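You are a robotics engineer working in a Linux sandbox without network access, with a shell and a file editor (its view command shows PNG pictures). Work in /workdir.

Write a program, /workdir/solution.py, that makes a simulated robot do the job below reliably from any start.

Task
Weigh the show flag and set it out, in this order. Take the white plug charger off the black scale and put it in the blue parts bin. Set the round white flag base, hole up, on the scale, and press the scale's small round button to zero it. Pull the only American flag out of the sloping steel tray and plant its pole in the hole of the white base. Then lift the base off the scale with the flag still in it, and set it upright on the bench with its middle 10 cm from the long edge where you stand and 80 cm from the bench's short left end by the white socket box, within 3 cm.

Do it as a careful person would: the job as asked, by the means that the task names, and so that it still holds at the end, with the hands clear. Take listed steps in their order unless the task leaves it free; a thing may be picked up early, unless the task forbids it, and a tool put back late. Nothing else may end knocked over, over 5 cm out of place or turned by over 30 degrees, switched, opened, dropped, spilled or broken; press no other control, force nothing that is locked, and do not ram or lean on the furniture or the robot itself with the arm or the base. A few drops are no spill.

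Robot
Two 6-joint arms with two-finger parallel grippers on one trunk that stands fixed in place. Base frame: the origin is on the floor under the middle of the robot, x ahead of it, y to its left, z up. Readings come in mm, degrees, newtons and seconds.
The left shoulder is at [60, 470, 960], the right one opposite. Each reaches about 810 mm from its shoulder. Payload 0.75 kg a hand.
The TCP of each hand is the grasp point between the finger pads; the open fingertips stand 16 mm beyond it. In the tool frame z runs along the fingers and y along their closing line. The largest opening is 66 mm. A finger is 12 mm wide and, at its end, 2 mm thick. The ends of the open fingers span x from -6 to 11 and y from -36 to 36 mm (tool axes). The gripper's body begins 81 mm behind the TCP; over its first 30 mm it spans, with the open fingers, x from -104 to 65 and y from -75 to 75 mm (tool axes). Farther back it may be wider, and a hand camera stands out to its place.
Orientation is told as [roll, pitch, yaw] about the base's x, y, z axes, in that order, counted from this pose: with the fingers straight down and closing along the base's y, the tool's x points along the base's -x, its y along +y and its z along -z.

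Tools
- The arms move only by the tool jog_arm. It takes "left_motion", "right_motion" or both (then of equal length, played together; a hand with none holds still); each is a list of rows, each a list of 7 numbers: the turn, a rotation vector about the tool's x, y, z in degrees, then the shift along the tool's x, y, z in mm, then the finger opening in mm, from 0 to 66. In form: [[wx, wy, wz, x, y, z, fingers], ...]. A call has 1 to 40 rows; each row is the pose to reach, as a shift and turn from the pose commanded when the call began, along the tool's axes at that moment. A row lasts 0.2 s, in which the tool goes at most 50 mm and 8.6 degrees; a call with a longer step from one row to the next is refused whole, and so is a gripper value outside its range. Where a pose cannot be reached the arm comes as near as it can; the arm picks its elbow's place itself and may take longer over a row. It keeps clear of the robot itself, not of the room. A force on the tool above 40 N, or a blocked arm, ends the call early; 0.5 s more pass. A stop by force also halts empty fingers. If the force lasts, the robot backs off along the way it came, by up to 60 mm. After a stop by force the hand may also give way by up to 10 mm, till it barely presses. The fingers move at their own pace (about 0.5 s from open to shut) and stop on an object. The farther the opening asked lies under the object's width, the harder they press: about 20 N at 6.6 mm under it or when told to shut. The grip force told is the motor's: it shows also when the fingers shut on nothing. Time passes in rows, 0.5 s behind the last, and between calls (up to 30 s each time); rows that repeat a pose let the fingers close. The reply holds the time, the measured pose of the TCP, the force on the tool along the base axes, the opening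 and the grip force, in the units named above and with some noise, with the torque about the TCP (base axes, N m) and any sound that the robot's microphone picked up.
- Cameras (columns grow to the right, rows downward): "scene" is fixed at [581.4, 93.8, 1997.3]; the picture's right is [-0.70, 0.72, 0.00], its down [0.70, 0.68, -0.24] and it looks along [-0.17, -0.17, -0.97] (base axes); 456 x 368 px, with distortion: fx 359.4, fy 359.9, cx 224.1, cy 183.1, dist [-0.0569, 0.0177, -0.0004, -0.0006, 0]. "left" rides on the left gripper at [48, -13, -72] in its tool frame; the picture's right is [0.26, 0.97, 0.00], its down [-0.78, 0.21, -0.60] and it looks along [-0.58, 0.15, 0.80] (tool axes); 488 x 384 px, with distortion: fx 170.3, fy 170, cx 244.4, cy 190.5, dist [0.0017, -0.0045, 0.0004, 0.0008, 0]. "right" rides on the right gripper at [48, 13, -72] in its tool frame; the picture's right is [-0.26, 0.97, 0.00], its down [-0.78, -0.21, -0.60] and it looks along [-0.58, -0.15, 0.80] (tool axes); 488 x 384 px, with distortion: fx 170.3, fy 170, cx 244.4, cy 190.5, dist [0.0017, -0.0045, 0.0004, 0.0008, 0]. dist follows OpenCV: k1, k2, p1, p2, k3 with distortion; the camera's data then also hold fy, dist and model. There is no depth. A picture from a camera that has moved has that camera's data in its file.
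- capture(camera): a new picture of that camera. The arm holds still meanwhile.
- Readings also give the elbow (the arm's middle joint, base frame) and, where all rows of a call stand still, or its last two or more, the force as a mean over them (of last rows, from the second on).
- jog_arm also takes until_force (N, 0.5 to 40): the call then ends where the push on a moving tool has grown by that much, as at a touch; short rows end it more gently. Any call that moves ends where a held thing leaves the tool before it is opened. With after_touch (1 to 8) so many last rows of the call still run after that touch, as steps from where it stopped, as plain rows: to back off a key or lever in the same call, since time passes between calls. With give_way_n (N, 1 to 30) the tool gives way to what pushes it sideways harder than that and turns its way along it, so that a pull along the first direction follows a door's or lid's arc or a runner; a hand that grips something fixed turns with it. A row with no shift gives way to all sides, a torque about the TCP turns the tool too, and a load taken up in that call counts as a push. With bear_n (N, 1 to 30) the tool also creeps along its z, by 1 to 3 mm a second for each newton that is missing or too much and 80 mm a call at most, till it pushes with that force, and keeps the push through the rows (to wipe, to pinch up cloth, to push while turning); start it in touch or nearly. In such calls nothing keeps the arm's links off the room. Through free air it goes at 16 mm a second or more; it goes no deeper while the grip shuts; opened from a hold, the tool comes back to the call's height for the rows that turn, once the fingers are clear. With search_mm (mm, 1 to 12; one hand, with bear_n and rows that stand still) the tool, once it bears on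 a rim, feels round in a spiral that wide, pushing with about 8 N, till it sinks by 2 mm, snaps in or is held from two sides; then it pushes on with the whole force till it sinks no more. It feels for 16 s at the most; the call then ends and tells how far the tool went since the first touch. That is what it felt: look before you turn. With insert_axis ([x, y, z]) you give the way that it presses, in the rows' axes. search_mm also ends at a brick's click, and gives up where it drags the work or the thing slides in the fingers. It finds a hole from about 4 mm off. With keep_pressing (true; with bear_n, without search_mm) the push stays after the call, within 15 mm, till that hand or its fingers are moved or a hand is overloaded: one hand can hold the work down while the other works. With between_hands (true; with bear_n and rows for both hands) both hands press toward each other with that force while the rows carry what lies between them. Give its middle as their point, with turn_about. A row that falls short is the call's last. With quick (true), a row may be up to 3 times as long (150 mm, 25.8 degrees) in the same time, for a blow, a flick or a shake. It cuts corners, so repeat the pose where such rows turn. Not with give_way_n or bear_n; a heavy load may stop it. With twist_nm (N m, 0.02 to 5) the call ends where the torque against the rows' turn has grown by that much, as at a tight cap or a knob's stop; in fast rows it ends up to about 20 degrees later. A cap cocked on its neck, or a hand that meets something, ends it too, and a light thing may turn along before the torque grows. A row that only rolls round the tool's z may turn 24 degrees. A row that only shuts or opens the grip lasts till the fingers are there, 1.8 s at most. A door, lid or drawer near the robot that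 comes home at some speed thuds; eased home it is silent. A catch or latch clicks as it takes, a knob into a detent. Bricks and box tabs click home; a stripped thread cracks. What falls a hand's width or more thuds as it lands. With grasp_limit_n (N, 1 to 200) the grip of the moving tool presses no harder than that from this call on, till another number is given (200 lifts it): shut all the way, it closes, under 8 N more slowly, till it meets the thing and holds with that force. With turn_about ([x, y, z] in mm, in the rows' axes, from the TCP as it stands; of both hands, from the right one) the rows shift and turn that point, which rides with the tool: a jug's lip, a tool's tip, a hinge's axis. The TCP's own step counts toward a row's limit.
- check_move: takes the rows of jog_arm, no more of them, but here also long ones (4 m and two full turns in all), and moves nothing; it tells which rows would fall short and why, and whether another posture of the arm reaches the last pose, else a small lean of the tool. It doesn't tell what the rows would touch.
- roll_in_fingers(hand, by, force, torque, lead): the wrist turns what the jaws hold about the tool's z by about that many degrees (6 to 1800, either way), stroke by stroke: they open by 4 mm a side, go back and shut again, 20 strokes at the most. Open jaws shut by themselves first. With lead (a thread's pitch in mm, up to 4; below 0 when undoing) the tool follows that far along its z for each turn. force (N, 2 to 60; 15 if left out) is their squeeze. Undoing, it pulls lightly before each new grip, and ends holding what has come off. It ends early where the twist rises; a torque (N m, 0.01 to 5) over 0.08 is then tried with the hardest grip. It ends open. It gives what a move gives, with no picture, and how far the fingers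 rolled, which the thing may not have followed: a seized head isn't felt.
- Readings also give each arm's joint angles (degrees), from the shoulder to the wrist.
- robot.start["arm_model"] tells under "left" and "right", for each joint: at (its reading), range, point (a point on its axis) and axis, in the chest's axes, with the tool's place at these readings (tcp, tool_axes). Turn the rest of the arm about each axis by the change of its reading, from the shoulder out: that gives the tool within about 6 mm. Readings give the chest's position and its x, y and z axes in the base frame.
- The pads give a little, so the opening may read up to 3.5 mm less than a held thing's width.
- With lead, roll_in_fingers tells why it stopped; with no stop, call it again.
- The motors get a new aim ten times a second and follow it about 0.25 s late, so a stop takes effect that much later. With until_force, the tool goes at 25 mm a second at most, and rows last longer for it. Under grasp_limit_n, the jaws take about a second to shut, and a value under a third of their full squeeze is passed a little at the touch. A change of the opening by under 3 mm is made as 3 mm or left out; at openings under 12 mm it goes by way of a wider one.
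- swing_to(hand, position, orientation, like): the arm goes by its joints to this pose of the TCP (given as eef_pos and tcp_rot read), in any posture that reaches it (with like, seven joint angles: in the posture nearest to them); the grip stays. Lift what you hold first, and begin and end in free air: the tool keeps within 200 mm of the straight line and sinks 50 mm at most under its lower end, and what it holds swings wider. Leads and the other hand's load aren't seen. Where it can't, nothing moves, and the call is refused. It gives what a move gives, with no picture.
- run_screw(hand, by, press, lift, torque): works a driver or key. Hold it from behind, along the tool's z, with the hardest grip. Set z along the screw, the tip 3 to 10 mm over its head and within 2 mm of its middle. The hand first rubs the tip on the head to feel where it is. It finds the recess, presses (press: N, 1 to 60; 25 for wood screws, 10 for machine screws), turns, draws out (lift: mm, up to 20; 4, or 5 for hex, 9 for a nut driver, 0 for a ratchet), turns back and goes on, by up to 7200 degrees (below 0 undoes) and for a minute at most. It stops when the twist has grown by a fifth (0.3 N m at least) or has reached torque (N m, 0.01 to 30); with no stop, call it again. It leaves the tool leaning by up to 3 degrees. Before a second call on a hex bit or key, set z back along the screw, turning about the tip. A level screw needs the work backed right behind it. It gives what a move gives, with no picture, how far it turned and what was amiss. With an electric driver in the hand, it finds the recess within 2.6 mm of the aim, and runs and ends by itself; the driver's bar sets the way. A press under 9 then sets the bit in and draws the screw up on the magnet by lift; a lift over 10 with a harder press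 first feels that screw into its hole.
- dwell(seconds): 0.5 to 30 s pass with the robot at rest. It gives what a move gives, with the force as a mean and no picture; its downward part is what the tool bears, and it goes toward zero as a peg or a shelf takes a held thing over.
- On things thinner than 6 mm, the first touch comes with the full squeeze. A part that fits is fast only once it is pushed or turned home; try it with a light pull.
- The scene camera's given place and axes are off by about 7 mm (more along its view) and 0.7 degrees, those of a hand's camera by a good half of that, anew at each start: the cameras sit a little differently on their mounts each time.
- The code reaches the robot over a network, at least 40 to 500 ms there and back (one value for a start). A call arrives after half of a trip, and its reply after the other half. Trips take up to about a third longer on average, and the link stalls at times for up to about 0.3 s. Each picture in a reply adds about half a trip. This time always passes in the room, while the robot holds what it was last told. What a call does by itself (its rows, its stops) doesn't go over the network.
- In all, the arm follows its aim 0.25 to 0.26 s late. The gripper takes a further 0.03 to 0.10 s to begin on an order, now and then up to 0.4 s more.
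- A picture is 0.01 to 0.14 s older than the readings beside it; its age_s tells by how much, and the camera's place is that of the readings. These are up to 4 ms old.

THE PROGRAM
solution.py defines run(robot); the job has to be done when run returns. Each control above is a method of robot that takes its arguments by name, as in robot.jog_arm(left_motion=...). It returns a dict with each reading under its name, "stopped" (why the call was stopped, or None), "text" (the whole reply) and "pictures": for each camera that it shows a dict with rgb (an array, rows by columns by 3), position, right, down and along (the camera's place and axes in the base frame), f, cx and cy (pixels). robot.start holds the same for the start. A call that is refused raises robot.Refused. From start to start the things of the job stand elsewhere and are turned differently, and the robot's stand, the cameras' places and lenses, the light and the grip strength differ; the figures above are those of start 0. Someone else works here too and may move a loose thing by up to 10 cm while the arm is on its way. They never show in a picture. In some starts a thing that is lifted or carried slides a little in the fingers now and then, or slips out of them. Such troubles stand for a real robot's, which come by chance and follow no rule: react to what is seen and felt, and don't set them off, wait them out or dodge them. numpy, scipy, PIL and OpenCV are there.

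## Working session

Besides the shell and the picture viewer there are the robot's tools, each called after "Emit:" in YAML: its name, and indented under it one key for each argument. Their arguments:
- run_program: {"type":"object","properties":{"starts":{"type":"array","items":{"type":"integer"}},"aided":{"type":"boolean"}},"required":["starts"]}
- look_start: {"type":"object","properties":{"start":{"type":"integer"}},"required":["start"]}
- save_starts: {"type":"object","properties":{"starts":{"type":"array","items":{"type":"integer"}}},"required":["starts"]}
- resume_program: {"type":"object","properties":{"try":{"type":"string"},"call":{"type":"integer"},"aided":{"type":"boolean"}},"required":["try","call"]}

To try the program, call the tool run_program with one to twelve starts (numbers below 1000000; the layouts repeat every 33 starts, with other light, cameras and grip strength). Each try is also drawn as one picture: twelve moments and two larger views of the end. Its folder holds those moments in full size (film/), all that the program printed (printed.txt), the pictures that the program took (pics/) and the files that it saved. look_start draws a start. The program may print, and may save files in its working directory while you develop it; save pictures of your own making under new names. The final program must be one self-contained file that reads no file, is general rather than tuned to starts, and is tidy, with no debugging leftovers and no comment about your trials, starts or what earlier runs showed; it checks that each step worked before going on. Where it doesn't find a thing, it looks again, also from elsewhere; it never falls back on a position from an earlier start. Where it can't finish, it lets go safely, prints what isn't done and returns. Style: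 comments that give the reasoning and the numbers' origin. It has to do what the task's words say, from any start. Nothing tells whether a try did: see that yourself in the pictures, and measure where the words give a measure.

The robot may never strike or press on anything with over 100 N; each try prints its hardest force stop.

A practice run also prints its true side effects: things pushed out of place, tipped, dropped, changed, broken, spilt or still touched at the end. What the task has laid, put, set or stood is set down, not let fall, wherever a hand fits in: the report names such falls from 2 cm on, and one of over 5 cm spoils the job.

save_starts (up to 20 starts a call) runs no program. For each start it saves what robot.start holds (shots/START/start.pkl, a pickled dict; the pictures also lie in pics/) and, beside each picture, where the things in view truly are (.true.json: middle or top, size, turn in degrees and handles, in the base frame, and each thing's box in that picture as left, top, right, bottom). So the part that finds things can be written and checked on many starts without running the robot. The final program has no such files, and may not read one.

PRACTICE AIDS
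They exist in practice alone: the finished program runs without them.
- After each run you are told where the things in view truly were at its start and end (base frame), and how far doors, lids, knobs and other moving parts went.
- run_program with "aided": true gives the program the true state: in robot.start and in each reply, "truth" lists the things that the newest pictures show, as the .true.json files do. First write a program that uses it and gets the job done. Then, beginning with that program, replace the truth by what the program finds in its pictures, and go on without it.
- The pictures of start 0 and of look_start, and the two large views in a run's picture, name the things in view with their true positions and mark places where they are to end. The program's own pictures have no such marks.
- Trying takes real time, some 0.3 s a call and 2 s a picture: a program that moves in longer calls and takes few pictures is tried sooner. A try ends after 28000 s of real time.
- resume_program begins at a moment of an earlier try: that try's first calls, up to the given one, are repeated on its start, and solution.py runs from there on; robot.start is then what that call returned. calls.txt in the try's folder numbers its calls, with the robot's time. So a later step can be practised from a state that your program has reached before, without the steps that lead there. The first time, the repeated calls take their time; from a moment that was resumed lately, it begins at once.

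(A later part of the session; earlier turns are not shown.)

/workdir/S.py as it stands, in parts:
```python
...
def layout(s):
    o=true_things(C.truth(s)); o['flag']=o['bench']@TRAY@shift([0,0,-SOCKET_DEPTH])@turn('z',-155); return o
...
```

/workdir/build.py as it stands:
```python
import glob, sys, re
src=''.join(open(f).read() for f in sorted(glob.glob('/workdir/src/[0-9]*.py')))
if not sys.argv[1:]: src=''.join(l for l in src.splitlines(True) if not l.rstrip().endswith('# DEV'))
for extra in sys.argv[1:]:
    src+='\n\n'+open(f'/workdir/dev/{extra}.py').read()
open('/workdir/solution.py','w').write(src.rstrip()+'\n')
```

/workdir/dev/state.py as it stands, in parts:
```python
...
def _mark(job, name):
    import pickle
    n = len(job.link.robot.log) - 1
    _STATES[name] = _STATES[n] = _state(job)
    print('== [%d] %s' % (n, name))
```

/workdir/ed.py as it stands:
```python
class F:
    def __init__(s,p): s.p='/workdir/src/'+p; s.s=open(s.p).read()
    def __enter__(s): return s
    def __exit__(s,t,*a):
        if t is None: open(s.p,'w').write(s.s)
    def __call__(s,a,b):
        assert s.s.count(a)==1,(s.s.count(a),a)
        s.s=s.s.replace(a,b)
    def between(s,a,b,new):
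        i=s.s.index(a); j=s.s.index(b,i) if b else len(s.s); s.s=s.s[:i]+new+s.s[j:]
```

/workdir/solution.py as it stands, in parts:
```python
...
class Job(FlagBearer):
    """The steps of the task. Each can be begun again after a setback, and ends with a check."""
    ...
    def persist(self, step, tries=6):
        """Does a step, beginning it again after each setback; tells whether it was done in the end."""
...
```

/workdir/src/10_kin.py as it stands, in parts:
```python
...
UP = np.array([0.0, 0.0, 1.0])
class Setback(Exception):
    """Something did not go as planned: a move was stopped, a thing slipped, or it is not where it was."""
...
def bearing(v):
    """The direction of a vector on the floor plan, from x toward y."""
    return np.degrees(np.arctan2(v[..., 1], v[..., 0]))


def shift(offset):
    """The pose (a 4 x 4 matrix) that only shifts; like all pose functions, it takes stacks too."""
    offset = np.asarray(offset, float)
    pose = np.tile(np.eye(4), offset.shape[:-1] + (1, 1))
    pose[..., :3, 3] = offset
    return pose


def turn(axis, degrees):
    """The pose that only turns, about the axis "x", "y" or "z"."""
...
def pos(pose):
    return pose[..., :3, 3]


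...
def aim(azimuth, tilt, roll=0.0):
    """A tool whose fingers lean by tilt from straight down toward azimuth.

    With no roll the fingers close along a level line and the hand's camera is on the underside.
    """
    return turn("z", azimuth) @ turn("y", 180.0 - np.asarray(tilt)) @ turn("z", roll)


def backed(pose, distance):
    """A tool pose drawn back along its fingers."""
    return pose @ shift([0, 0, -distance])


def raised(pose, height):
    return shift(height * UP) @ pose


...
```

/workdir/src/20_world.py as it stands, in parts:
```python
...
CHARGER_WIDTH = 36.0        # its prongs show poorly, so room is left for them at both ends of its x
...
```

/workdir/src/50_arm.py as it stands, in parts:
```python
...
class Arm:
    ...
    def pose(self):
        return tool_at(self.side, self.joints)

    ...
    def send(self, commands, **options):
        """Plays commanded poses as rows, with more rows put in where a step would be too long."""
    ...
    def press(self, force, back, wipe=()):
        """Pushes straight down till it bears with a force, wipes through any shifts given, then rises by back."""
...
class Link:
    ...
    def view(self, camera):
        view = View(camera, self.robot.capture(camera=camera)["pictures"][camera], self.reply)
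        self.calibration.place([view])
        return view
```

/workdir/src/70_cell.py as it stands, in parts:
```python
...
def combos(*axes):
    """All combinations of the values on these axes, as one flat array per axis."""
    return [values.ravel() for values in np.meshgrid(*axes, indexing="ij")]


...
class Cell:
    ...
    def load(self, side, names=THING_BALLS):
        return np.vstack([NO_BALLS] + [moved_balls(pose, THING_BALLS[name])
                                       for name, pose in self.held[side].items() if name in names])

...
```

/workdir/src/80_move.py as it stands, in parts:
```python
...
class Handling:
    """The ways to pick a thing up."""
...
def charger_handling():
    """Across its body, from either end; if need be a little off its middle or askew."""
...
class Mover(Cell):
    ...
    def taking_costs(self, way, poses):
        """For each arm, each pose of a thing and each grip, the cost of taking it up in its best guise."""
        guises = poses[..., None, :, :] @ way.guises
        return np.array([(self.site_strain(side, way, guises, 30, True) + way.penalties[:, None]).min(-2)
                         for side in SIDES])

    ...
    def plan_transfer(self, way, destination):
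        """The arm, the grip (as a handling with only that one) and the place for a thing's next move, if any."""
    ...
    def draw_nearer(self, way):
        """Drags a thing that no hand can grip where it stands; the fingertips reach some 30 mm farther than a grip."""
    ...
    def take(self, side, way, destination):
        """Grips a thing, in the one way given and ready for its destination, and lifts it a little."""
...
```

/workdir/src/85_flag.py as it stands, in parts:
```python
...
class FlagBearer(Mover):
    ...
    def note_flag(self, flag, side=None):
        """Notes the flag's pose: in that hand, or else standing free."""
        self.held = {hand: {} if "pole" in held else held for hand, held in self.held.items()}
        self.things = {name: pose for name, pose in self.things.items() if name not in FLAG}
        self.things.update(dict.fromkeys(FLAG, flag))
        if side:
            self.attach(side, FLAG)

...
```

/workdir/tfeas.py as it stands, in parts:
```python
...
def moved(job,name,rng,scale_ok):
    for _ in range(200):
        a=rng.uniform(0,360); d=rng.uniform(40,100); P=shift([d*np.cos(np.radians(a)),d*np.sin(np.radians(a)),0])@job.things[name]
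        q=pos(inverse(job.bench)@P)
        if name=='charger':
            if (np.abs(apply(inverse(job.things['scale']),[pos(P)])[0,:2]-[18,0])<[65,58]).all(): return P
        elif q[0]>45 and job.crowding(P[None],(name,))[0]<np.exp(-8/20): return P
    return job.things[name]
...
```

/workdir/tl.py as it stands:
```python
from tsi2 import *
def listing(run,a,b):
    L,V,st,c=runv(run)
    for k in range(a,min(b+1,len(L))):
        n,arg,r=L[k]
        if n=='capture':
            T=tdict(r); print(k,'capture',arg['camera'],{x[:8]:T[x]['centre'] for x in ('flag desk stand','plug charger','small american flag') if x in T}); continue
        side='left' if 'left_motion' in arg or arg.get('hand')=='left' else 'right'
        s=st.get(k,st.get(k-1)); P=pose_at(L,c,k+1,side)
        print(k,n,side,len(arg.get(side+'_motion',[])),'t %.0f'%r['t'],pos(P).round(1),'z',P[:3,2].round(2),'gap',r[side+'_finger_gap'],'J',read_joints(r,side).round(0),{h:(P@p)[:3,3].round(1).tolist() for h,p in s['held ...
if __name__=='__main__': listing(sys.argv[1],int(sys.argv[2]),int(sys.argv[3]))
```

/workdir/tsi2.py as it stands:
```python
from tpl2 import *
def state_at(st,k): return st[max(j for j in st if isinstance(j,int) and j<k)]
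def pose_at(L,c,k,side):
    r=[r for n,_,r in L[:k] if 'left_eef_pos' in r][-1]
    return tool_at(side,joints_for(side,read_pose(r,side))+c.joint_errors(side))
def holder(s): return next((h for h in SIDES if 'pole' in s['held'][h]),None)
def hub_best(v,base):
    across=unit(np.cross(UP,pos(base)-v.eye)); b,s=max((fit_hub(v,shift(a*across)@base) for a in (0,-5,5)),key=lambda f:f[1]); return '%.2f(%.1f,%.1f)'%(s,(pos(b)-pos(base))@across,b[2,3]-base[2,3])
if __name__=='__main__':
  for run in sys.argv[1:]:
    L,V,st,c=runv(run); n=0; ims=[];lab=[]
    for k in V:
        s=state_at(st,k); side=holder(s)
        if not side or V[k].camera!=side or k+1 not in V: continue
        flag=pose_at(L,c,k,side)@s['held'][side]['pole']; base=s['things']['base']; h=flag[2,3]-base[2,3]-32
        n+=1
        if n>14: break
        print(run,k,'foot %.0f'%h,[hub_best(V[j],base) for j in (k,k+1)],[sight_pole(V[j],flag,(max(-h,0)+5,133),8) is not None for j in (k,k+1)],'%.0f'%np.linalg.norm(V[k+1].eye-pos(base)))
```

```bash
cd /workdir; export OMP_NUM_THREADS=1; mkdir -p bak; cp -r src bak/src_drag; cat > /tmp/e2.py <<'EOF'
import sys; sys.path.insert(0,'/workdir')
from ed import F
with F('50_arm.py') as r:
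    r('''    def press(self, force, back, wipe=()):
        """Pushes straight down till it bears with a force, wipes through any shifts given, then rises by back."""
''','''    def press(self, force, back):
        """Pushes straight down till it bears with a force, then rises by back."""
''')
    r('''            self.send([self.command] * 12 + [shift(offset) @ self.command for offset in wipe],
                      bear_n=force, insert_axis=down.tolist())
''','''            self.send([self.command] * 12, bear_n=force, insert_axis=down.tolist())
''')
with F('80_move.py') as r:
    r('''DRAG_OPENING = 14.0         # two fingertips this far apart keep a thing from swinging round
''','')
    r('''    ledge: tuple            # where fingertips can drag it by: how far before its middle, and how high
''','')
    r.between('def charger_handling','def base_handling','''def charger_handling():
    """Across its body, from either end; if the reach needs it, a little off its middle, askew or leaning sideways.

    A hand that leans sideways grips higher, so that its lower finger clears the pan.
    """
    azimuth, tilt, roll = combos([0, 180], [0, 12, 24, 35, 45, 55], [0, 180])
    askew, along, lean = combos([0, -10, 10, -20, 20], [0, -6, 6], [0, -14, 14])
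    guises = (shift(np.c_[along, 0 * along, 15 + 0.45 * abs(lean)]) @ turn("z", askew) @ turn("x", lean)
              @ shift(-15 * UP))
    return Handling(("charger",), backed(raised(aim(azimuth, tilt, roll), 15), 4), guises,
                    (askew / 10) ** 2 + abs(along) / 30 + abs(lean) / 4, CHARGER_WIDTH, 46, False)


''')
    r("22, 56, True, (25, 6))","22, 56, True)")
    r.between('    def plan_drag','    def take(','')
    r('''place for a thing's next move, if any."""''','''place for a thing's next move."""''')
    r('''                break
        return best[1:]
''','''                break
        if not np.isfinite(best[0]):
            raise Setback(f"no arm can move the {way.names[0]} from where it is")
        return best[1:]
''')
    r('''                plan = self.plan_transfer(way, destination)
                if not plan:
                    self.draw_nearer(way)
                    continue
                side, chosen, place = plan
''','''                side, chosen, place = self.plan_transfer(way, destination)
''')
EOF
python /tmp/e2.py; python build.py state log
cat > tfe5.py <<'EOF'
from tfeas import *
# reach map for the charger on the pan: every layout, several moved places
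way=charger_handling(); job=base_job
for s in range(33):
    o=layout(s); job.bench=o.pop('bench'); fl=o.pop('flag'); job.things=o; job.note_flag(fl)
    rng=np.random.default_rng(s); P0=job.things['charger']; out=[]
    for k in range(8):
        P=P0 if k==0 else moved(job,'charger',rng,True)
        if k>4: P=P@turn('z',rng.uniform(-30,30))
        c=job.taking_costs(way,P).min(); out.append('%4.1f'%c if np.isfinite(c) else 'X(%.0f,%.0f,%.0f)'%(*pos(P)[:2],bearing(P[:3,0])))
    print(s,pos(P0)[:2].round(),'%.0f'%bearing(P0[:3,0]),' '.join(out),flush=True)
EOF
time python tfe5.py
```

```text
0 [569. 212.] 90  1.1  1.1  1.5  1.2  1.3  1.1  1.0  1.1
1 [480.  78.] 90  1.2  1.3  1.1  1.4  1.5  1.3  1.1  1.3
2 [446. 112.] 90  0.9  0.9  0.9  1.0  0.9  1.0  1.1  1.1
3 [480. 190.] 90  0.9  1.0  1.1  0.9  0.9  1.1  1.0  1.0
4 [485.  62.] 90  1.3  1.3  1.3  1.2  1.3  1.4  1.3  1.0
5 [559. 112.] 90  1.4  2.3  1.2  1.2  5.4  1.2  1.3  1.2
6 [520.  12.] 90  1.2  5.4  1.0  1.0  2.8  1.3  1.6  1.4
7 [480.  74.] 90  1.2  1.1  1.6  1.1  1.6  1.2  1.4  1.7
8 [537. 112.] 90  1.1  1.4  1.2  1.2  1.2  1.4  1.1  1.2
9 [ 572. -188.] 90  0.9  1.1  2.2  5.2  3.0  4.9  2.4  1.0
10 [581. 112.] 90  1.5  2.7  2.3  2.4  2.0 X(633,56,76)  5.0  1.3
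11 [ 464. -238.] 90  0.9  0.9  0.9  0.8  0.9  0.9  0.8  0.9
12 [528.  12.] 90  1.2  1.4  1.0  6.4  5.4  2.3  1.7  2.4
13 [ 430. -170.] 90  0.8  0.8  0.8  0.9  0.8  0.9  0.8  0.8
14 [480.  -8.] 90  1.0  1.0  0.9  1.3  0.9  1.7  1.1  0.8
15 [530.  36.] 90  1.6  1.5  1.0  6.8  5.5  1.5  2.5  2.9
16 [576. 112.] 90  2.0  5.4  1.3  9.9 X(661,136,90)  1.4  1.3 X(651,93,82)
17 [598.  62.] 90  2.4  9.5  2.7  5.5  9.3 X(676,19,84)  1.8 X(656,68,70)
18 [558.  12.] 90  3.0  3.1 X(631,-2,90) X(636,-40,90)  6.9  1.5  3.4  1.7
19 [480. 142.] 90  1.0  0.9  1.2  1.1  1.1  1.1  1.1  1.4
20 [619. 162.] 90  3.8  1.5  1.4  1.9 X(703,190,90)  5.8  6.4 X(658,139,69)
21 [527.  12.] 90  1.3  1.1  7.4  2.4  3.2  5.4  1.1  1.3
22 [486. 162.] 90  1.0  1.0  1.2  1.1  0.9  1.1  1.1  0.9
23 [525. -88.] 90  0.9  1.1  0.8  1.7  2.3  2.3  5.6  0.9
24 [537.  12.] 90  1.8  3.1  1.1  5.5  9.7  1.5  1.6  1.2
25 [533.  12.] 90  2.0  2.7  2.7 10.8  3.0  1.5  3.1  2.5
26 [530. 222.] 90  1.0  1.4  1.2  0.9  1.4  1.2  1.0  1.0
27 [530. 112.] 90  1.3  1.2  1.9  2.5  2.2  1.2  2.5  2.2
28 [ 594. -188.] 90  1.1  1.1  2.6  2.9  1.2  1.3  1.4  5.6
29 [530.  -2.] 90  1.3  6.7  2.5  5.4  9.5  1.3  1.9  2.5
30 [499. -38.] 90  0.9  2.3  1.0  1.0  1.3  1.7  1.9  1.7
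31 [480.  76.] 90  1.1  1.3  1.0  1.0  1.4  1.4  2.6  1.4
32 [480. 146.] 90  1.0  1.2  1.1  1.2  1.2  1.0  0.9  1.1
real	0m27.984s
user	0m23.247s
sys	0m4.714s
```

```bash
cd /workdir; grep -H "== .*survey" runs/03[0134]_*/printed.txt
cat > dev/t14.py <<'EOF'
_ch = charger_handling
def charger_handling():
    w = _ch(); return replace(w, penalties=w.penalties + 20 * (abs(w.guises[:, 2, 1]) < 0.1))
def run(robot):
    job = Job(robot)
    job.persist(job.survey); _mark(job, 'survey')
    _take = job.take
    def take(side, way, dest):
        _take(side, way, dest); a = job.arms[side]
        print('TAKE', side, 'y', a.pose[:3, 1], 'z', a.pose[:3, 2], 'width', a.width); job.link.view(side)
    job.take = take
    print(job.persist(job.charger_to_bin), job.persist(job.clear_hands))
EOF
python build.py state t14 log
```

```text
runs/030_start17/printed.txt:== [60] survey
runs/030_start19/printed.txt:== [64] survey
runs/030_start21/printed.txt:== [60] survey
runs/030_start22/printed.txt:== [64] survey
runs/030_start24/printed.txt:== [61] survey
runs/030_start8/printed.txt:== [63] survey
runs/031_start17/printed.txt:== [60] survey
runs/031_start21/printed.txt:== [60] survey
runs/031_start25/printed.txt:== [63] survey
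runs/031_start29/printed.txt:== [118] survey
runs/031_start30/printed.txt:== [59] survey
runs/031_start31/printed.txt:== [63] survey
runs/031_start32/printed.txt:== [59] survey
runs/033_start2/printed.txt:== [61] survey
runs/033_start29/printed.txt:== [59] survey
runs/033_start30/printed.txt:== [59] survey
runs/033_start35/printed.txt:== [64] survey
runs/034_start17/printed.txt:== [59] survey
runs/034_start2/printed.txt:== [61] survey
```

Emit:
run_program:
  starts: [18,12,3,28,20]
  aided: true

```text
start 18: the program ran to its end; ended at 304 s after 109 calls; force stops 8, the hardest at 40 N; side effects: none; picture: runs/036_start18/film.png
truly, at the start (base frame, mm): plug charger middle [558.0, 20.0, 820.0], turned 90.0 degrees; parts bin middle [458.0, 176.0, 822.0], turned 84.0 degrees; flag desk stand middle [647.0, -202.0, 806.0], turned -116.0 degrees; kitchen scale pan top [586.0, 0.0, 808.0], turned -90.0 degrees; kitchen scale tare button middle [482.0, -55.0, 809.0], slid to -0.0 (shut 0.0, open 2.0); small american flag middle [539.0, -480.0, 1082.0], turned -57.0 degrees; white stand's hole top [647.0, -202.0, 797.0], turned -116.0 degrees; demo bench top [710.0, -40.0, 790.0], turned 90.0 degrees; degreaser spray trigger middle [397.0, 585.0, 1015.0], turned to -0.0 degrees (shut 0.0, open 20.0); flag cloth middle [500.0, -527.0, 1110.0], its own corners [[542.0, -486.0, 1093.0], [463.0, -561.0, 1035.0], [428.0, -497.0, 1094.0], [540.0, -510.0, 1191.0]], 41% lying open; degreaser spray middle [410.0, 550.0, 925.0], turned -70.0 degrees; sponge bowl middle [410.0, 375.0, 815.0], turned 90.0 degrees
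truly, at the end (base frame, mm): plug charger middle [482.0, 187.0, 817.0], turned 92.0 degrees; parts bin middle [458.0, 176.0, 822.0], turned 84.0 degrees; flag desk stand middle [647.0, -202.0, 806.0], turned -116.0 degrees; kitchen scale pan top [586.0, 0.0, 808.0], turned -90.0 degrees; kitchen scale tare button middle [482.0, -55.0, 809.0], slid to -0.0 (shut 0.0, open 2.0); small american flag middle [539.0, -480.0, 1082.0], turned -57.0 degrees; white stand's hole top [647.0, -202.0, 797.0], turned -116.0 degrees; demo bench top [710.0, -40.0, 790.0], turned 90.0 degrees; flag cloth middle [500.0, -527.0, 1110.0], its own corners [[542.0, -486.0, 1093.0], [463.0, -561.0, 1035.0], [428.0, -497.0, 1094.0], [540.0, -510.0, 1191.0]], 41% lying open
truly, parts that move: kitchen scale tare button slides from 0 (shut) to 2 (open) mm: -0 at the start, -0 to -0 on the way, -0 at the end; degreaser spray trigger turns from 0 (shut) to 20 (open) degrees: -0 at the start, -0 to -0 on the way, -0 at the end; turntable plate turns from 0 (shut) to 360 (open) degrees: 0.3 at the start, 0.3 to 0.3 on the way, 0.3 at the end
== [64] survey
   [74] STOP stopped in row 6 (left hand): the force on the tool passed its limit at 40 N (the readings are from after the 
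   [76] STOP stopped in row 11 (left hand): the force on the tool passed its limit at 40 N (the readings are from after the
TAKE left y [-0.96 -0.17 -0.24] z [ 0.29 -0.36 -0.89] width 37.5
   [81] STOP stopped in row 5 (left hand): the force on the tool passed its limit at 40 N (the readings are from after the 
   [83] STOP stopped in row 8 (left hand): the force on the tool passed its limit at 40 N (the readings are from after the 
   [85] STOP stopped in row 11 (left hand): the force on the tool passed its limit at 40 N (the readings are from after the
Setback: left arm: stopped in row 11 (left hand): the force on the tool passed its limit at 40 N (the readings are from after the stop); the commanded pose is now the measured one.
   [89] STOP stopped in row 4 (left hand): the force on the tool passed its limit at 40 N (the readings are from after the 
   [91] STOP stopped in row 7 (left hand): the force on the tool passed its limit at 40 N (the readings are from after the 
   [93] STOP stopped in row 11 (left hand): the force on the tool passed its limit at 40 N (the readings are from after the
Setback: left arm: stopped in row 11 (left hand): the force on the tool passed its limit at 40 N (the readings are from after the stop); the commanded pose is now the measured one.
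white 2202
True True
calls 109 pics 33 cpu 14

start 12: the program ran to its end; ended at 272 s after 84 calls; force stops 0; side effects: none; picture: runs/036_start12/film.png
truly, at the start (base frame, mm): plug charger middle [528.0, 20.0, 820.0], turned 90.0 degrees; parts bin middle [393.0, 200.0, 822.0], turned 88.0 degrees; flag desk stand middle [624.0, -183.0, 806.0], turned 114.0 degrees; kitchen scale pan top [556.0, 0.0, 808.0], turned -90.0 degrees; kitchen scale tare button middle [452.0, -55.0, 809.0], slid to -0.0 (shut 0.0, open 2.0); small american flag middle [539.0, -480.0, 1082.0], turned -57.0 degrees; white stand's hole top [624.0, -183.0, 797.0], turned 114.0 degrees; demo bench top [710.0, -40.0, 790.0], turned 90.0 degrees; degreaser spray middle [410.0, 550.0, 925.0], turned -70.0 degrees; sponge bowl middle [410.0, 375.0, 815.0], turned 90.0 degrees; flag cloth middle [500.0, -528.0, 1110.0], its own corners [[541.0, -486.0, 1093.0], [463.0, -561.0, 1035.0], [428.0, -497.0, 1094.0], [540.0, -510.0, 1191.0]], 41% lying open; display turntable plug middle [605.0, 579.0, 880.0], turned 0.0 degrees; washer middle [369.0, 223.0, 795.0], turned 178.0 degrees
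truly, at the end (base frame, mm): plug charger middle [401.0, 211.0, 815.0], turned 93.0 degrees; parts bin middle [393.0, 200.0, 822.0], turned 88.0 degrees; flag desk stand middle [624.0, -183.0, 806.0], turned 114.0 degrees; kitchen scale pan top [556.0, 0.0, 808.0], turned -90.0 degrees; kitchen scale tare button middle [452.0, -55.0, 809.0], slid to -0.0 (shut 0.0, open 2.0); small american flag middle [539.0, -480.0, 1082.0], turned -57.0 degrees; white stand's hole top [624.0, -183.0, 797.0], turned 114.0 degrees; demo bench top [710.0, -40.0, 790.0], turned 90.0 degrees; flag cloth middle [500.0, -528.0, 1110.0], its own corners [[541.0, -486.0, 1093.0], [463.0, -561.0, 1035.0], [428.0, -497.0, 1094.0], [540.0, -510.0, 1191.0]], 41% lying open; degreaser spray middle [410.0, 550.0, 925.0], turned -70.0 degrees
truly, parts that move: kitchen scale tare button slides from 0 (shut) to 2 (open) mm: -0 at the start, -0 to -0 on the way, -0 at the end; degreaser spray trigger turns from 0 (shut) to 20 (open) degrees: -0 at the start, -0 to -0 on the way, -0 at the end; turntable plate turns from 0 (shut) to 360 (open) degrees: 0.3 at the start, 0.3 to 0.3 on the way, 0.3 at the end
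== [61] survey
TAKE left y [-0.97 -0.01 -0.23] z [ 0.22 -0.4  -0.89] width 36.7
white 1867
True True
calls 84 pics 31 cpu 13

start 3: the program ran to its end; ended at 214 s after 88 calls; force stops 0; side effects: none; picture: runs/036_start3/film.png
truly, at the start (base frame, mm): plug charger middle [480.0, 198.0, 820.0], turned 90.0 degrees; parts bin middle [419.0, 328.0, 822.0], turned -92.0 degrees; flag desk stand middle [586.0, -91.0, 806.0], turned 7.0 degrees; kitchen scale pan top [508.0, 178.0, 808.0], turned -90.0 degrees; kitchen scale tare button middle [404.0, 123.0, 809.0], slid to -0.0 (shut 0.0, open 2.0); small american flag middle [539.0, -380.0, 1082.0], turned -57.0 degrees; white stand's hole top [586.0, -91.0, 797.0], turned 7.0 degrees; demo bench top [710.0, 60.0, 790.0], turned 90.0 degrees; flag cloth middle [500.0, -428.0, 1110.0], its own corners [[541.0, -386.0, 1093.0], [463.0, -461.0, 1035.0], [428.0, -397.0, 1094.0], [540.0, -410.0, 1191.0]], 41% lying open; locating pin middle [524.0, -518.0, 951.0], turned 90.0 degrees; locating pin middle [524.0, -534.0, 947.0], turned 90.0 degrees; locating pin middle [524.0, -550.0, 943.0], turned 90.0 degrees; locating pin middle [524.0, -566.0, 939.0], turned 90.0 degrees; degreaser spray middle [410.0, 650.0, 925.0], turned -70.0 degrees; locating pin middle [524.0, -582.0, 934.0], turned 90.0 degrees; sponge bowl middle [410.0, 475.0, 815.0], turned 90.0 degrees
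truly, at the end (base frame, mm): plug charger middle [432.0, 336.0, 816.0], turned 88.0 degrees; parts bin middle [419.0, 328.0, 822.0], turned -92.0 degrees; flag desk stand middle [586.0, -91.0, 806.0], turned 7.0 degrees; kitchen scale pan top [508.0, 178.0, 808.0], turned -90.0 degrees; small american flag middle [539.0, -380.0, 1082.0], turned -57.0 degrees; white stand's hole top [586.0, -91.0, 797.0], turned 7.0 degrees; demo bench top [710.0, 60.0, 790.0], turned 90.0 degrees; flag cloth middle [500.0, -428.0, 1110.0], its own corners [[541.0, -386.0, 1093.0], [463.0, -461.0, 1035.0], [428.0, -397.0, 1094.0], [540.0, -410.0, 1191.0]], 41% lying open; degreaser spray middle [410.0, 650.0, 925.0], turned -70.0 degrees; sponge bowl middle [410.0, 475.0, 815.0], turned 90.0 degrees
truly, parts that move: kitchen scale tare button slides from 0 (shut) to 2 (open) mm: -0 at the start, -0 to -0 on the way, -0 at the end; degreaser spray trigger turns from 0 (shut) to 20 (open) degrees: -0 at the start, -0 to -0 on the way, -0 at the end; turntable plate turns from 0 (shut) to 360 (open) degrees: 0.3 at the start, 0.3 to 0.3 on the way, 0.3 at the end
== [63] survey
   look_for charger
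TAKE left y [0.97 0.   0.24] z [ 0.23  0.22 -0.95] width 37.6
white 2350
True True
calls 88 pics 32 cpu 11

start 28: the program ran to its end; ended at 220 s after 83 calls; force stops 0; side effects: none; picture: runs/036_start28/film.png
truly, at the start (base frame, mm): plug charger middle [594.0, -180.0, 820.0], turned 90.0 degrees; parts bin middle [505.0, -38.0, 822.0], turned 96.0 degrees; flag desk stand middle [581.0, -366.0, 806.0], turned 173.0 degrees; kitchen scale pan top [622.0, -200.0, 808.0], turned -90.0 degrees; small american flag middle [539.0, -680.0, 1082.0], turned -57.0 degrees; white stand's hole top [581.0, -366.0, 797.0], turned 173.0 degrees; demo bench top [710.0, -240.0, 790.0], turned 90.0 degrees; degreaser spray middle [410.0, 350.0, 925.0], turned -70.0 degrees; lid middle [400.0, 670.0, 818.0], turned 100.0 degrees; flag cloth middle [500.0, -728.0, 1110.0], its own corners [[541.0, -686.0, 1093.0], [463.0, -761.0, 1035.0], [428.0, -697.0, 1094.0], [540.0, -710.0, 1191.0]], 41% lying open; display turntable plug middle [605.0, 379.0, 880.0], turned 0.0 degrees
truly, at the end (base frame, mm): plug charger middle [511.0, -26.0, 815.0], turned 94.0 degrees; parts bin middle [505.0, -38.0, 822.0], turned 96.0 degrees; flag desk stand middle [581.0, -366.0, 806.0], turned 173.0 degrees; kitchen scale pan top [622.0, -200.0, 808.0], turned -90.0 degrees; kitchen scale tare button middle [518.0, -255.0, 809.0], slid to -0.0 (shut 0.0, open 2.0); small american flag middle [539.0, -680.0, 1082.0], turned -57.0 degrees; white stand's hole top [581.0, -366.0, 797.0], turned 173.0 degrees; demo bench top [710.0, -240.0, 790.0], turned 90.0 degrees; flag cloth middle [500.0, -728.0, 1110.0], its own corners [[541.0, -686.0, 1093.0],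 [463.0, -761.0, 1035.0], [428.0, -697.0, 1094.0], [540.0, -710.0, 1191.0]], 41% lying open; degreaser spray middle [410.0, 350.0, 925.0], turned -70.0 degrees
truly, parts that move: kitchen scale tare button slides from 0 (shut) to 2 (open) mm: -0 at the start, -0 to -0 on the way, -0 at the end; turntable plate turns from 0 (shut) to 360 (open) degrees: 0.3 at the start, 0.3 to 0.3 on the way, 0.3 at the end; degreaser spray trigger turns from 0 (shut) to 20 (open) degrees: -0 at the start, -0 to -0 on the way, -0 at the end
== [60] survey
TAKE right y [ 0.97 -0.01  0.23] z [ 0.21  0.4  -0.89] width 36.7
white 2126
True True
calls 83 pics 31 cpu 16

start 20: the program ran to its end; ended at 257 s after 87 calls; force stops 0; side effects: none; picture: runs/036_start20/film.png
truly, at the start (base frame, mm): plug charger middle [619.0, 170.0, 820.0], turned 90.0 degrees; parts bin middle [662.0, 305.0, 822.0], turned -96.0 degrees; flag desk stand middle [549.0, -69.0, 806.0], turned -29.0 degrees; kitchen scale pan top [647.0, 150.0, 808.0], turned -90.0 degrees; small american flag middle [589.0, -330.0, 1082.0], turned -57.0 degrees; white stand's hole top [549.0, -69.0, 797.0], turned -29.0 degrees; demo bench top [760.0, 110.0, 790.0], turned 90.0 degrees; flag cloth middle [550.0, -378.0, 1110.0], its own corners [[591.0, -336.0, 1093.0], [513.0, -411.0, 1035.0], [478.0, -347.0, 1094.0], [590.0, -360.0, 1191.0]], 41% lying open; degreaser spray middle [460.0, 700.0, 925.0], turned -70.0 degrees; sponge bowl middle [460.0, 525.0, 815.0], turned 90.0 degrees
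truly, at the end (base frame, mm): plug charger middle [670.0, 311.0, 816.0], turned 101.0 degrees; parts bin middle [662.0, 305.0, 822.0], turned -95.0 degrees; flag desk stand middle [549.0, -69.0, 806.0], turned -29.0 degrees; kitchen scale pan top [647.0, 150.0, 808.0], turned -90.0 degrees; small american flag middle [589.0, -330.0, 1082.0], turned -57.0 degrees; white stand's hole top [549.0, -69.0, 797.0], turned -29.0 degrees; demo bench top [760.0, 110.0, 790.0], turned 90.0 degrees; flag cloth middle [550.0, -378.0, 1110.0], its own corners [[591.0, -336.0, 1093.0], [513.0, -411.0, 1035.0], [478.0, -347.0, 1094.0], [590.0, -360.0, 1191.0]], 41% lying open; degreaser spray middle [460.0, 700.0, 925.0], turned -70.0 degrees
truly, parts that move: kitchen scale tare button slides from 0 (shut) to 2 (open) mm: -0 at the start, -0 to -0 on the way, -0 at the end; degreaser spray trigger turns from 0 (shut) to 20 (open) degrees: -0 at the start, -0 to -0 on the way, -0 at the end; turntable plate turns from 0 (shut) to 360 (open) degrees: 0.4 at the start, 0.4 to 0.4 on the way, 0.4 at the end
== [62] survey
TAKE left y [-0.97 -0.02 -0.25] z [ 0.23 -0.4  -0.89] width 37.2
white 2136
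True True
calls 87 pics 31 cpu 12
```

```bash
cd /workdir; python tl.py 036_start18 66 100; python - <<'EOF'
import pickle,numpy as np
L=pickle.load(open('runs/036_start18/log.pkl','rb'))
for k in range(68,100):
    n,a,r=L[k]
    if 'left_ft_force' in r and n!='capture': print(k,r['left_ft_force'],r['left_wrist_torque'],r['left_joint angles'], 'STOP' if r.get('stopped') else '')
print(L[74][2]['text'])
EOF
```

```text
66 jog_arm left 1 t 208 [ 244.2  488.7 1214.3] z [ 0.4  -0.02 -0.91] gap 66.0 J [ 10. -39.  95.   0. 100.  -0.] {}
67 jog_arm left 31 t 215 [544.4  30.8 883.6] z [ 0.3  -0.36 -0.88] gap 66.0 J [ -43.   50.   50.    1.   52. -131.] {}
68 capture left {'flag des': [647.0, -202.0, 806.0], 'plug cha': [558.0, 20.0, 820.0], 'small am': [539.0, -480.0, 1082.0]}
69 capture scene {'flag des': [647.0, -202.0, 806.0], 'plug cha': [558.0, 20.0, 820.0], 'small am': [539.0, -480.0, 1082.0]}
70 jog_arm left 11 t 219 [552.2  20.8 856. ] z [ 0.29 -0.36 -0.89] gap 66.0 J [ -44.   55.   45.    1.   53. -131.] {}
71 jog_arm left 12 t 222 [560.3  13.7 832.6] z [ 0.29 -0.36 -0.89] gap 66.0 J [ -44.   61.   39.    1.   53. -131.] {}
72 jog_arm left 2 t 224 [559.3  12.1 832.6] z [ 0.29 -0.36 -0.89] gap 66.0 J [ -44.   61.   38.    1.   54. -131.] {}
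73 jog_arm left 1 t 225 [559.4  11.9 832.8] z [ 0.29 -0.36 -0.89] gap 37.5 J [ -44.   61.   38.    1.   53. -132.] {'charger': [560.5, 10.5, 808.0]}
74 jog_arm left 15 t 227 [559.9  11.4 837.5] z [ 0.29 -0.36 -0.89] gap 37.5 J [ -44.   61.   38.    1.   54. -132.] {'charger': [561.0, 10.0, 812.8]}
75 swing_to left 0 t 228 [559.   11.9 835.7] z [ 0.29 -0.36 -0.89] gap 37.5 J [ -44.   60.   38.    1.   54. -132.] {'charger': [560.1, 10.6, 811.0]}
76 jog_arm left 27 t 231 [560.9  11.7 842.2] z [ 0.3  -0.36 -0.88] gap 37.5 J [ -44.   60.   37.    1.   55. -132.] {'charger': [562.0, 10.4, 817.4]}
77 swing_to left 0 t 232 [561.1  12.2 842.1] z [ 0.3  -0.36 -0.89] gap 37.5 J [ -44.   60.   37.    1.   55. -132.] {'charger': [562.3, 11.0, 817.3]}
78 jog_arm left 40 t 241 [558.5  11.  858.1] z [ 0.29 -0.36 -0.89] gap 37.5 J [ -44.   60.   35.    1.   58. -132.] {'charger': [559.5, 9.8, 833.3]}
79 jog_arm left 2 t 242 [558.6  10.4 859.3] z [ 0.29 -0.36 -0.89] gap 37.5 J [ -44.   60.   35.    1.   58. -132.] {'charger': [559.6, 9.2, 834.5]}
80 capture left {'flag des': [647.0, -202.0, 806.0], 'plug cha': [558.0, 18.0, 846.0], 'small am': [539.0, -480.0, 1082.0]}
81 jog_arm left 12 t 245 [557.2  17.5 851.5] z [ 0.27 -0.35 -0.9 ] gap 37.5 J [ -43.   59.   37.    0.   57. -131.] {'charger': [557.7, 16.5, 826.7]}
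82 swing_to left 0 t 246 [556.6  17.5 851.4] z [ 0.27 -0.35 -0.9 ] gap 37.5 J [ -43.   59.   37.    0.   58. -131.] {'charger': [557.1, 16.5, 826.6]}
83 jog_arm left 23 t 248 [558.8  21.7 854.8] z [ 0.27 -0.36 -0.89] gap 37.5 J [ -43.   58.   39.   -0.   57. -129.] {'charger': [559.5, 20.6, 830.0]}
84 swing_to left 0 t 249 [559.   21.7 855.5] z [ 0.27 -0.36 -0.89] gap 37.5 J [ -43.   58.   38.   -0.   57. -129.] {'charger': [559.7, 20.7, 830.7]}
85 jog_arm left 40 t 252 [558.7  23.3 856.1] z [ 0.26 -0.36 -0.9 ] gap 37.5 J [ -43.   58.   39.   -1.   57. -128.] {'charger': [559.3, 22.3, 831.3]}
86 jog_arm right 1 t 253 [ 247.5 -508.8 1218.7] z [ 0.39 -0.1  -0.91] gap 66.0 J [-10. -38.  94.  -0. 100.   0.] {}
87 capture scene {'flag des': [647.0, -202.0, 806.0], 'plug cha': [558.0, 31.0, 843.0], 'small am': [539.0, -480.0, 1082.0]}
88 swing_to left 0 t 255 [558.5  23.4 856.3] z [ 0.26 -0.36 -0.9 ] gap 37.5 J [ -43.   58.   39.   -1.   58. -128.] {'charger': [559.1, 22.4, 831.5]}
89 jog_arm left 11 t 257 [559.8  27.9 855.1] z [ 0.25 -0.36 -0.9 ] gap 37.5 J [ -42.   58.   40.   -2.   57. -126.] {'charger': [560.2, 26.9, 830.3]}
90 swing_to left 0 t 258 [559.5  27.5 855.6] z [ 0.25 -0.36 -0.9 ] gap 37.5 J [ -42.   58.   40.   -2.   57. -126.] {'charger': [560.0, 26.5, 830.8]}
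91 jog_arm left 20 t 260 [561.3  34.1 856.9] z [ 0.25 -0.36 -0.9 ] gap 37.5 J [ -41.   57.   41.   -2.   57. -125.] {'charger': [561.6, 33.1, 832.1]}
92 swing_to left 0 t 261 [561.4  34.3 857.2] z [ 0.25 -0.36 -0.9 ] gap 37.5 J [ -41.   57.   41.   -2.   57. -125.] {'charger': [561.8, 33.4, 832.4]}
93 jog_arm left 38 t 264 [561.   33.8 857.7] z [ 0.25 -0.36 -0.9 ] gap 37.5 J [ -41.   57.   41.   -2.   57. -124.] {'charger': [561.5, 32.8, 832.9]}
94 jog_arm right 1 t 265 [ 247.5 -508.8 1218.7] z [ 0.39 -0.1  -0.91] gap 66.0 J [-10. -38.  94.  -0. 100.   0.] {}
95 capture scene {'flag des': [647.0, -202.0, 806.0], 'plug cha': [561.0, 42.0, 845.0], 'small am': [539.0, -480.0, 1082.0]}
96 swing_to left 0 t 267 [561.4  33.9 857.9] z [ 0.25 -0.36 -0.9 ] gap 37.2 J [ -41.   57.   41.   -2.   57. -124.] {'charger': [561.9, 33.0, 833.1]}
97 jog_arm left 9 t 270 [574.7  91.1 898. ] z [ 0.19 -0.41 -0.89] gap 36.0 J [ -34.   49.   48.  -10.   61. -106.] {'charger': [575.1, 89.9, 873.2]}
98 jog_arm left 15 t 274 [479.4 174.6 896.2] z [ 0.24 -0.39 -0.89] gap 36.0 J [ -33.   22.   96.  -14.   38. -103.] {'charger': [480.2, 173.3, 871.4]}
99 capture left {'flag des': [647.0, -202.0, 806.0], 'plug cha': [481.0, 182.0, 882.0], 'small am': [539.0, -480.0, 1082.0]}
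100 capture scene {'flag des': [647.0, -202.0, 806.0], 'plug cha': [481.0, 182.0, 882.0], 'small am': [539.0, -480.0, 1082.0]}
70 [-22.3, 22.6, 0.0] [-0.12, -0.31, -0.06] [43.5, 55.3, 0.0, 44.6, -0.7, 52.6, 131.1] 
71 [-25.2, 25.3, 1.3] [-0.21, -0.3, -0.03] [43.5, 60.6, 0.0, 38.7, -0.6, 53.3, 131.1] 
72 [-25.9, 25.2, 0.2] [-0.33, -0.35, -0.01] [43.7, 60.8, 0.0, 38.3, -0.6, 53.5, 131.3] 
73 [-6.8, 6.8, 4.6] [0.21, 0.39, 0.01] [43.7, 60.8, 0.0, 38.3, -0.8, 53.4, 131.6] 
74 [-5.1, 2.9, -0.8] [-0.04, -0.22, -0.04] [43.8, 60.6, 0.0, 37.8, -1.0, 54.0, 131.8] STOP
75 [-18.0, 17.0, -3.4] [-0.2, -0.37, -0.02] [43.8, 60.5, 0.0, 38.4, -0.9, 53.6, 131.8] 
76 [-8.9, 7.1, -1.8] [-0.13, -0.28, 0.0] [43.7, 60.5, 0.0, 37.1, -1.1, 54.7, 131.9] STOP
77 [-7.9, 8.6, -1.5] [-0.07, 0.06, 0.0] [43.7, 60.5, 0.0, 37.1, -1.3, 54.8, 131.9] 
78 [-2.7, 3.5, -9.2] [-0.31, -0.3, -0.03] [43.8, 59.9, 0.0, 35.2, -1.1, 57.8, 132.0] 
79 [-0.5, 1.4, -8.1] [-0.26, -0.27, 0.01] [43.9, 59.8, 0.0, 35.1, -1.1, 57.8, 132.0] 
81 [-9.4, 8.4, 0.2] [0.02, 0.2, 0.0] [43.3, 59.3, 0.0, 37.3, -0.3, 57.3, 130.8] STOP
82 [-16.7, 15.9, -3.4] [-0.26, -0.3, -0.03] [43.3, 59.3, 0.0, 37.3, -0.3, 57.5, 130.8] 
83 [-11.5, 10.6, 0.1] [-0.04, 0.11, -0.01] [42.8, 58.3, 0.0, 38.7, 0.4, 56.9, 129.1] STOP
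84 [1.5, -1.4, -0.2] [0.03, 0.15, -0.04] [42.8, 58.3, 0.0, 38.5, 0.2, 57.0, 129.1] 
85 [3.0, -2.2, 1.0] [0.05, -0.11, -0.03] [42.6, 58.1, 0.0, 38.7, 0.7, 57.3, 128.2] STOP
86 [2.7, -0.4, 0.0] [0.04, -0.09, -0.02] [42.6, 58.1, 0.0, 38.8, 0.7, 57.3, 128.2] 
88 [-15.6, 15.0, -2.8] [-0.14, -0.03, 0.0] [42.6, 58.1, 0.0, 38.6, 0.6, 57.5, 128.2] 
89 [-1.2, 1.6, 2.7] [0.27, 0.36, -0.05] [42.0, 57.5, 0.0, 40.0, 1.7, 56.9, 126.5] STOP
90 [-12.1, 9.8, -2.2] [-0.11, 0.01, -0.02] [42.0, 57.6, 0.0, 40.0, 1.6, 56.9, 126.5] 
91 [-15.3, 14.5, -2.0] [-0.33, -0.27, 0.01] [41.3, 56.9, 0.0, 40.8, 2.3, 57.2, 125.0] STOP
92 [-7.1, 7.2, -1.1] [0.04, 0.14, -0.02] [41.3, 56.9, 0.0, 40.7, 2.1, 57.4, 125.0] 
93 [-9.7, 8.4, -1.7] [-0.05, -0.23, -0.01] [41.3, 56.6, 0.0, 41.4, 2.3, 56.8, 124.5] STOP
94 [-8.5, 6.2, -0.3] [-0.04, -0.23, -0.01] [41.3, 56.6, 0.0, 41.4, 2.3, 56.8, 124.5] 
96 [-12.6, 11.5, -1.9] [-0.19, -0.07, -0.01] [41.3, 56.6, 0.0, 41.3, 2.2, 56.8, 124.5] 
97 [17.6, -12.3, -4.6] [-0.06, -0.3, 0.08] [34.4, 49.2, 0.0, 47.8, 9.9, 60.9, 106.0] 
98 [16.6, -12.1, -3.4] [0.26, 0.34, -0.14] [32.9, 22.2, 0.0, 96.4, 13.5, 38.2, 103.1] 
t: 227.2
left_eef_pos: [553.1, 1.8, 834.3]
left_tcp_rot: [-21.9, 17.2, 84.3]
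left_ft_force: [-5.1, 2.9, -0.8]
left_wrist_torque: [-0.04, -0.22, -0.04]
left_finger_gap: 37.5
left_gripper_force: 21.6
left_joint angles: [43.8, 60.6, 0.0, 37.8, -1.0, 54.0, 131.8]
left_elbow: [270.1, 269.1, 1055.2]
right_eef_pos: [246.3, -504.2, 1217.3]
right_tcp_rot: [-0.2, -23.7, -10.5]
right_ft_force: [-0.2, -0.1, -0.5]
right_wrist_torque: [0.03, 0.02, 0.01]
right_finger_gap: 66.0
right_gripper_force: 0.1
right_joint angles: [-10.0, -38.4, 0.0, 94.3, -0.4, 100.4, 0.4]
right_elbow: [-77.0, -446.1, 1232.1]
left joints allow a turn about the tool's z of: [300.0, -40.0]
chest position: [0.0, 0.1, 960.0]
chest axes: [[1.0, 0.0, 0.0], [0.0, 1.0, 0.0], [0.0, 0.0, 1.0]]
stops so far: 1, the hardest at 40 N
stopped in row 6 (left hand): the force on the tool passed its limit at 40 N (the readings are from after the stop); the commanded pose is now the measured one
```

```bash
cd /workdir; export OMP_NUM_THREADS=1; cat > tstop.py <<'EOF'
import glob,os,pickle,numpy as np,sys
for d in sorted(sum([glob.glob('runs/'+p) for p in sys.argv[1:]],[])):
    if 'STOP' not in open(d+'/printed.txt').read(): continue
    L=pickle.load(open(d+'/log.pkl','rb')); out=[]
    for k,(n,a,r) in enumerate(L):
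        if r.get('stopped') and 'force' in r['stopped']:
            s='left' if 'left_motion' in a else 'right'
            p=[x for _,_,x in L[:k] if 'left_eef_pos' in x][-1]
            j0,j1=np.array(p[s+'_joint angles']),np.array(r[s+'_joint angles'])
            out.append('[%d] row %s/%d e %.0f>%.0f s %.0f>%.0f w%.0f'%(k,r['stopped'].split()[3],len(a[s+'_motion']),j0[3],j1[3],j0[1],j1[1],j1[5]))
    if out: print(os.path.basename(d),'; '.join(out))
EOF
python tstop.py '02[3-9]*' '03[0-4]*'
```

```text
023_start0 [154] row 3/3 e 55>55 s 33>33 w93; [156] row 6/6 e 55>56 s 33>33 w93; [158] row 11/11 e 56>55 s 33>33 w93; [172] row 5/5 e 52>50 s 33>33 w97; [175] row 4/9 e 51>50 s 33>33 w97; [177] row 7/18 e 50>50 s 33>33 w97; [179] row 17/35 e 50>50 s 33>33 w97; [184] row 4/9 e 50>50 s 33>33 w97; [186] row 11/18 e 50>50 s 33>33 w97; [188] row 14/35 e 50>50 s 33>33 w97; [193] row 3/9 e 50>50 s 33>33 w97; [195] row 8/18 e 50>49 s 33>33 w97; [197] row 13/35 e 49>50 s 33>33 w97; [202] row 4/9 e 50>50 s 33>33 w97; [204] row 11/18 e 50>50 s 33>33 w97; [206] row 10/34 e 50>50 s 33>33 w97; [211] row 5/9 e 50>50 s 33>33 w97; [213] row 7/17 e 50>49 s 33>33 w97; [215] row 13/34 e 49>50 s 33>33 w97
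029_start15 [69] row 4/17 e 38>39 s 59>58 w69; [71] row 7/32 e 39>40 s 58>58 w67; [73] row 16/40 e 40>41 s 58>56 w65; [77] row 4/14 e 41>43 s 56>55 w63; [79] row 6/28 e 43>43 s 55>55 w62
030_start17 [81] row 4/24 e 36>37 s 59>59 w60; [83] row 12/40 e 37>38 s 59>58 w60
031_start29 [211] row 4/17 e 40>42 s 57>56 w55
033_start35 [112] row 5/12 e 39>41 s 63>62 w49
```

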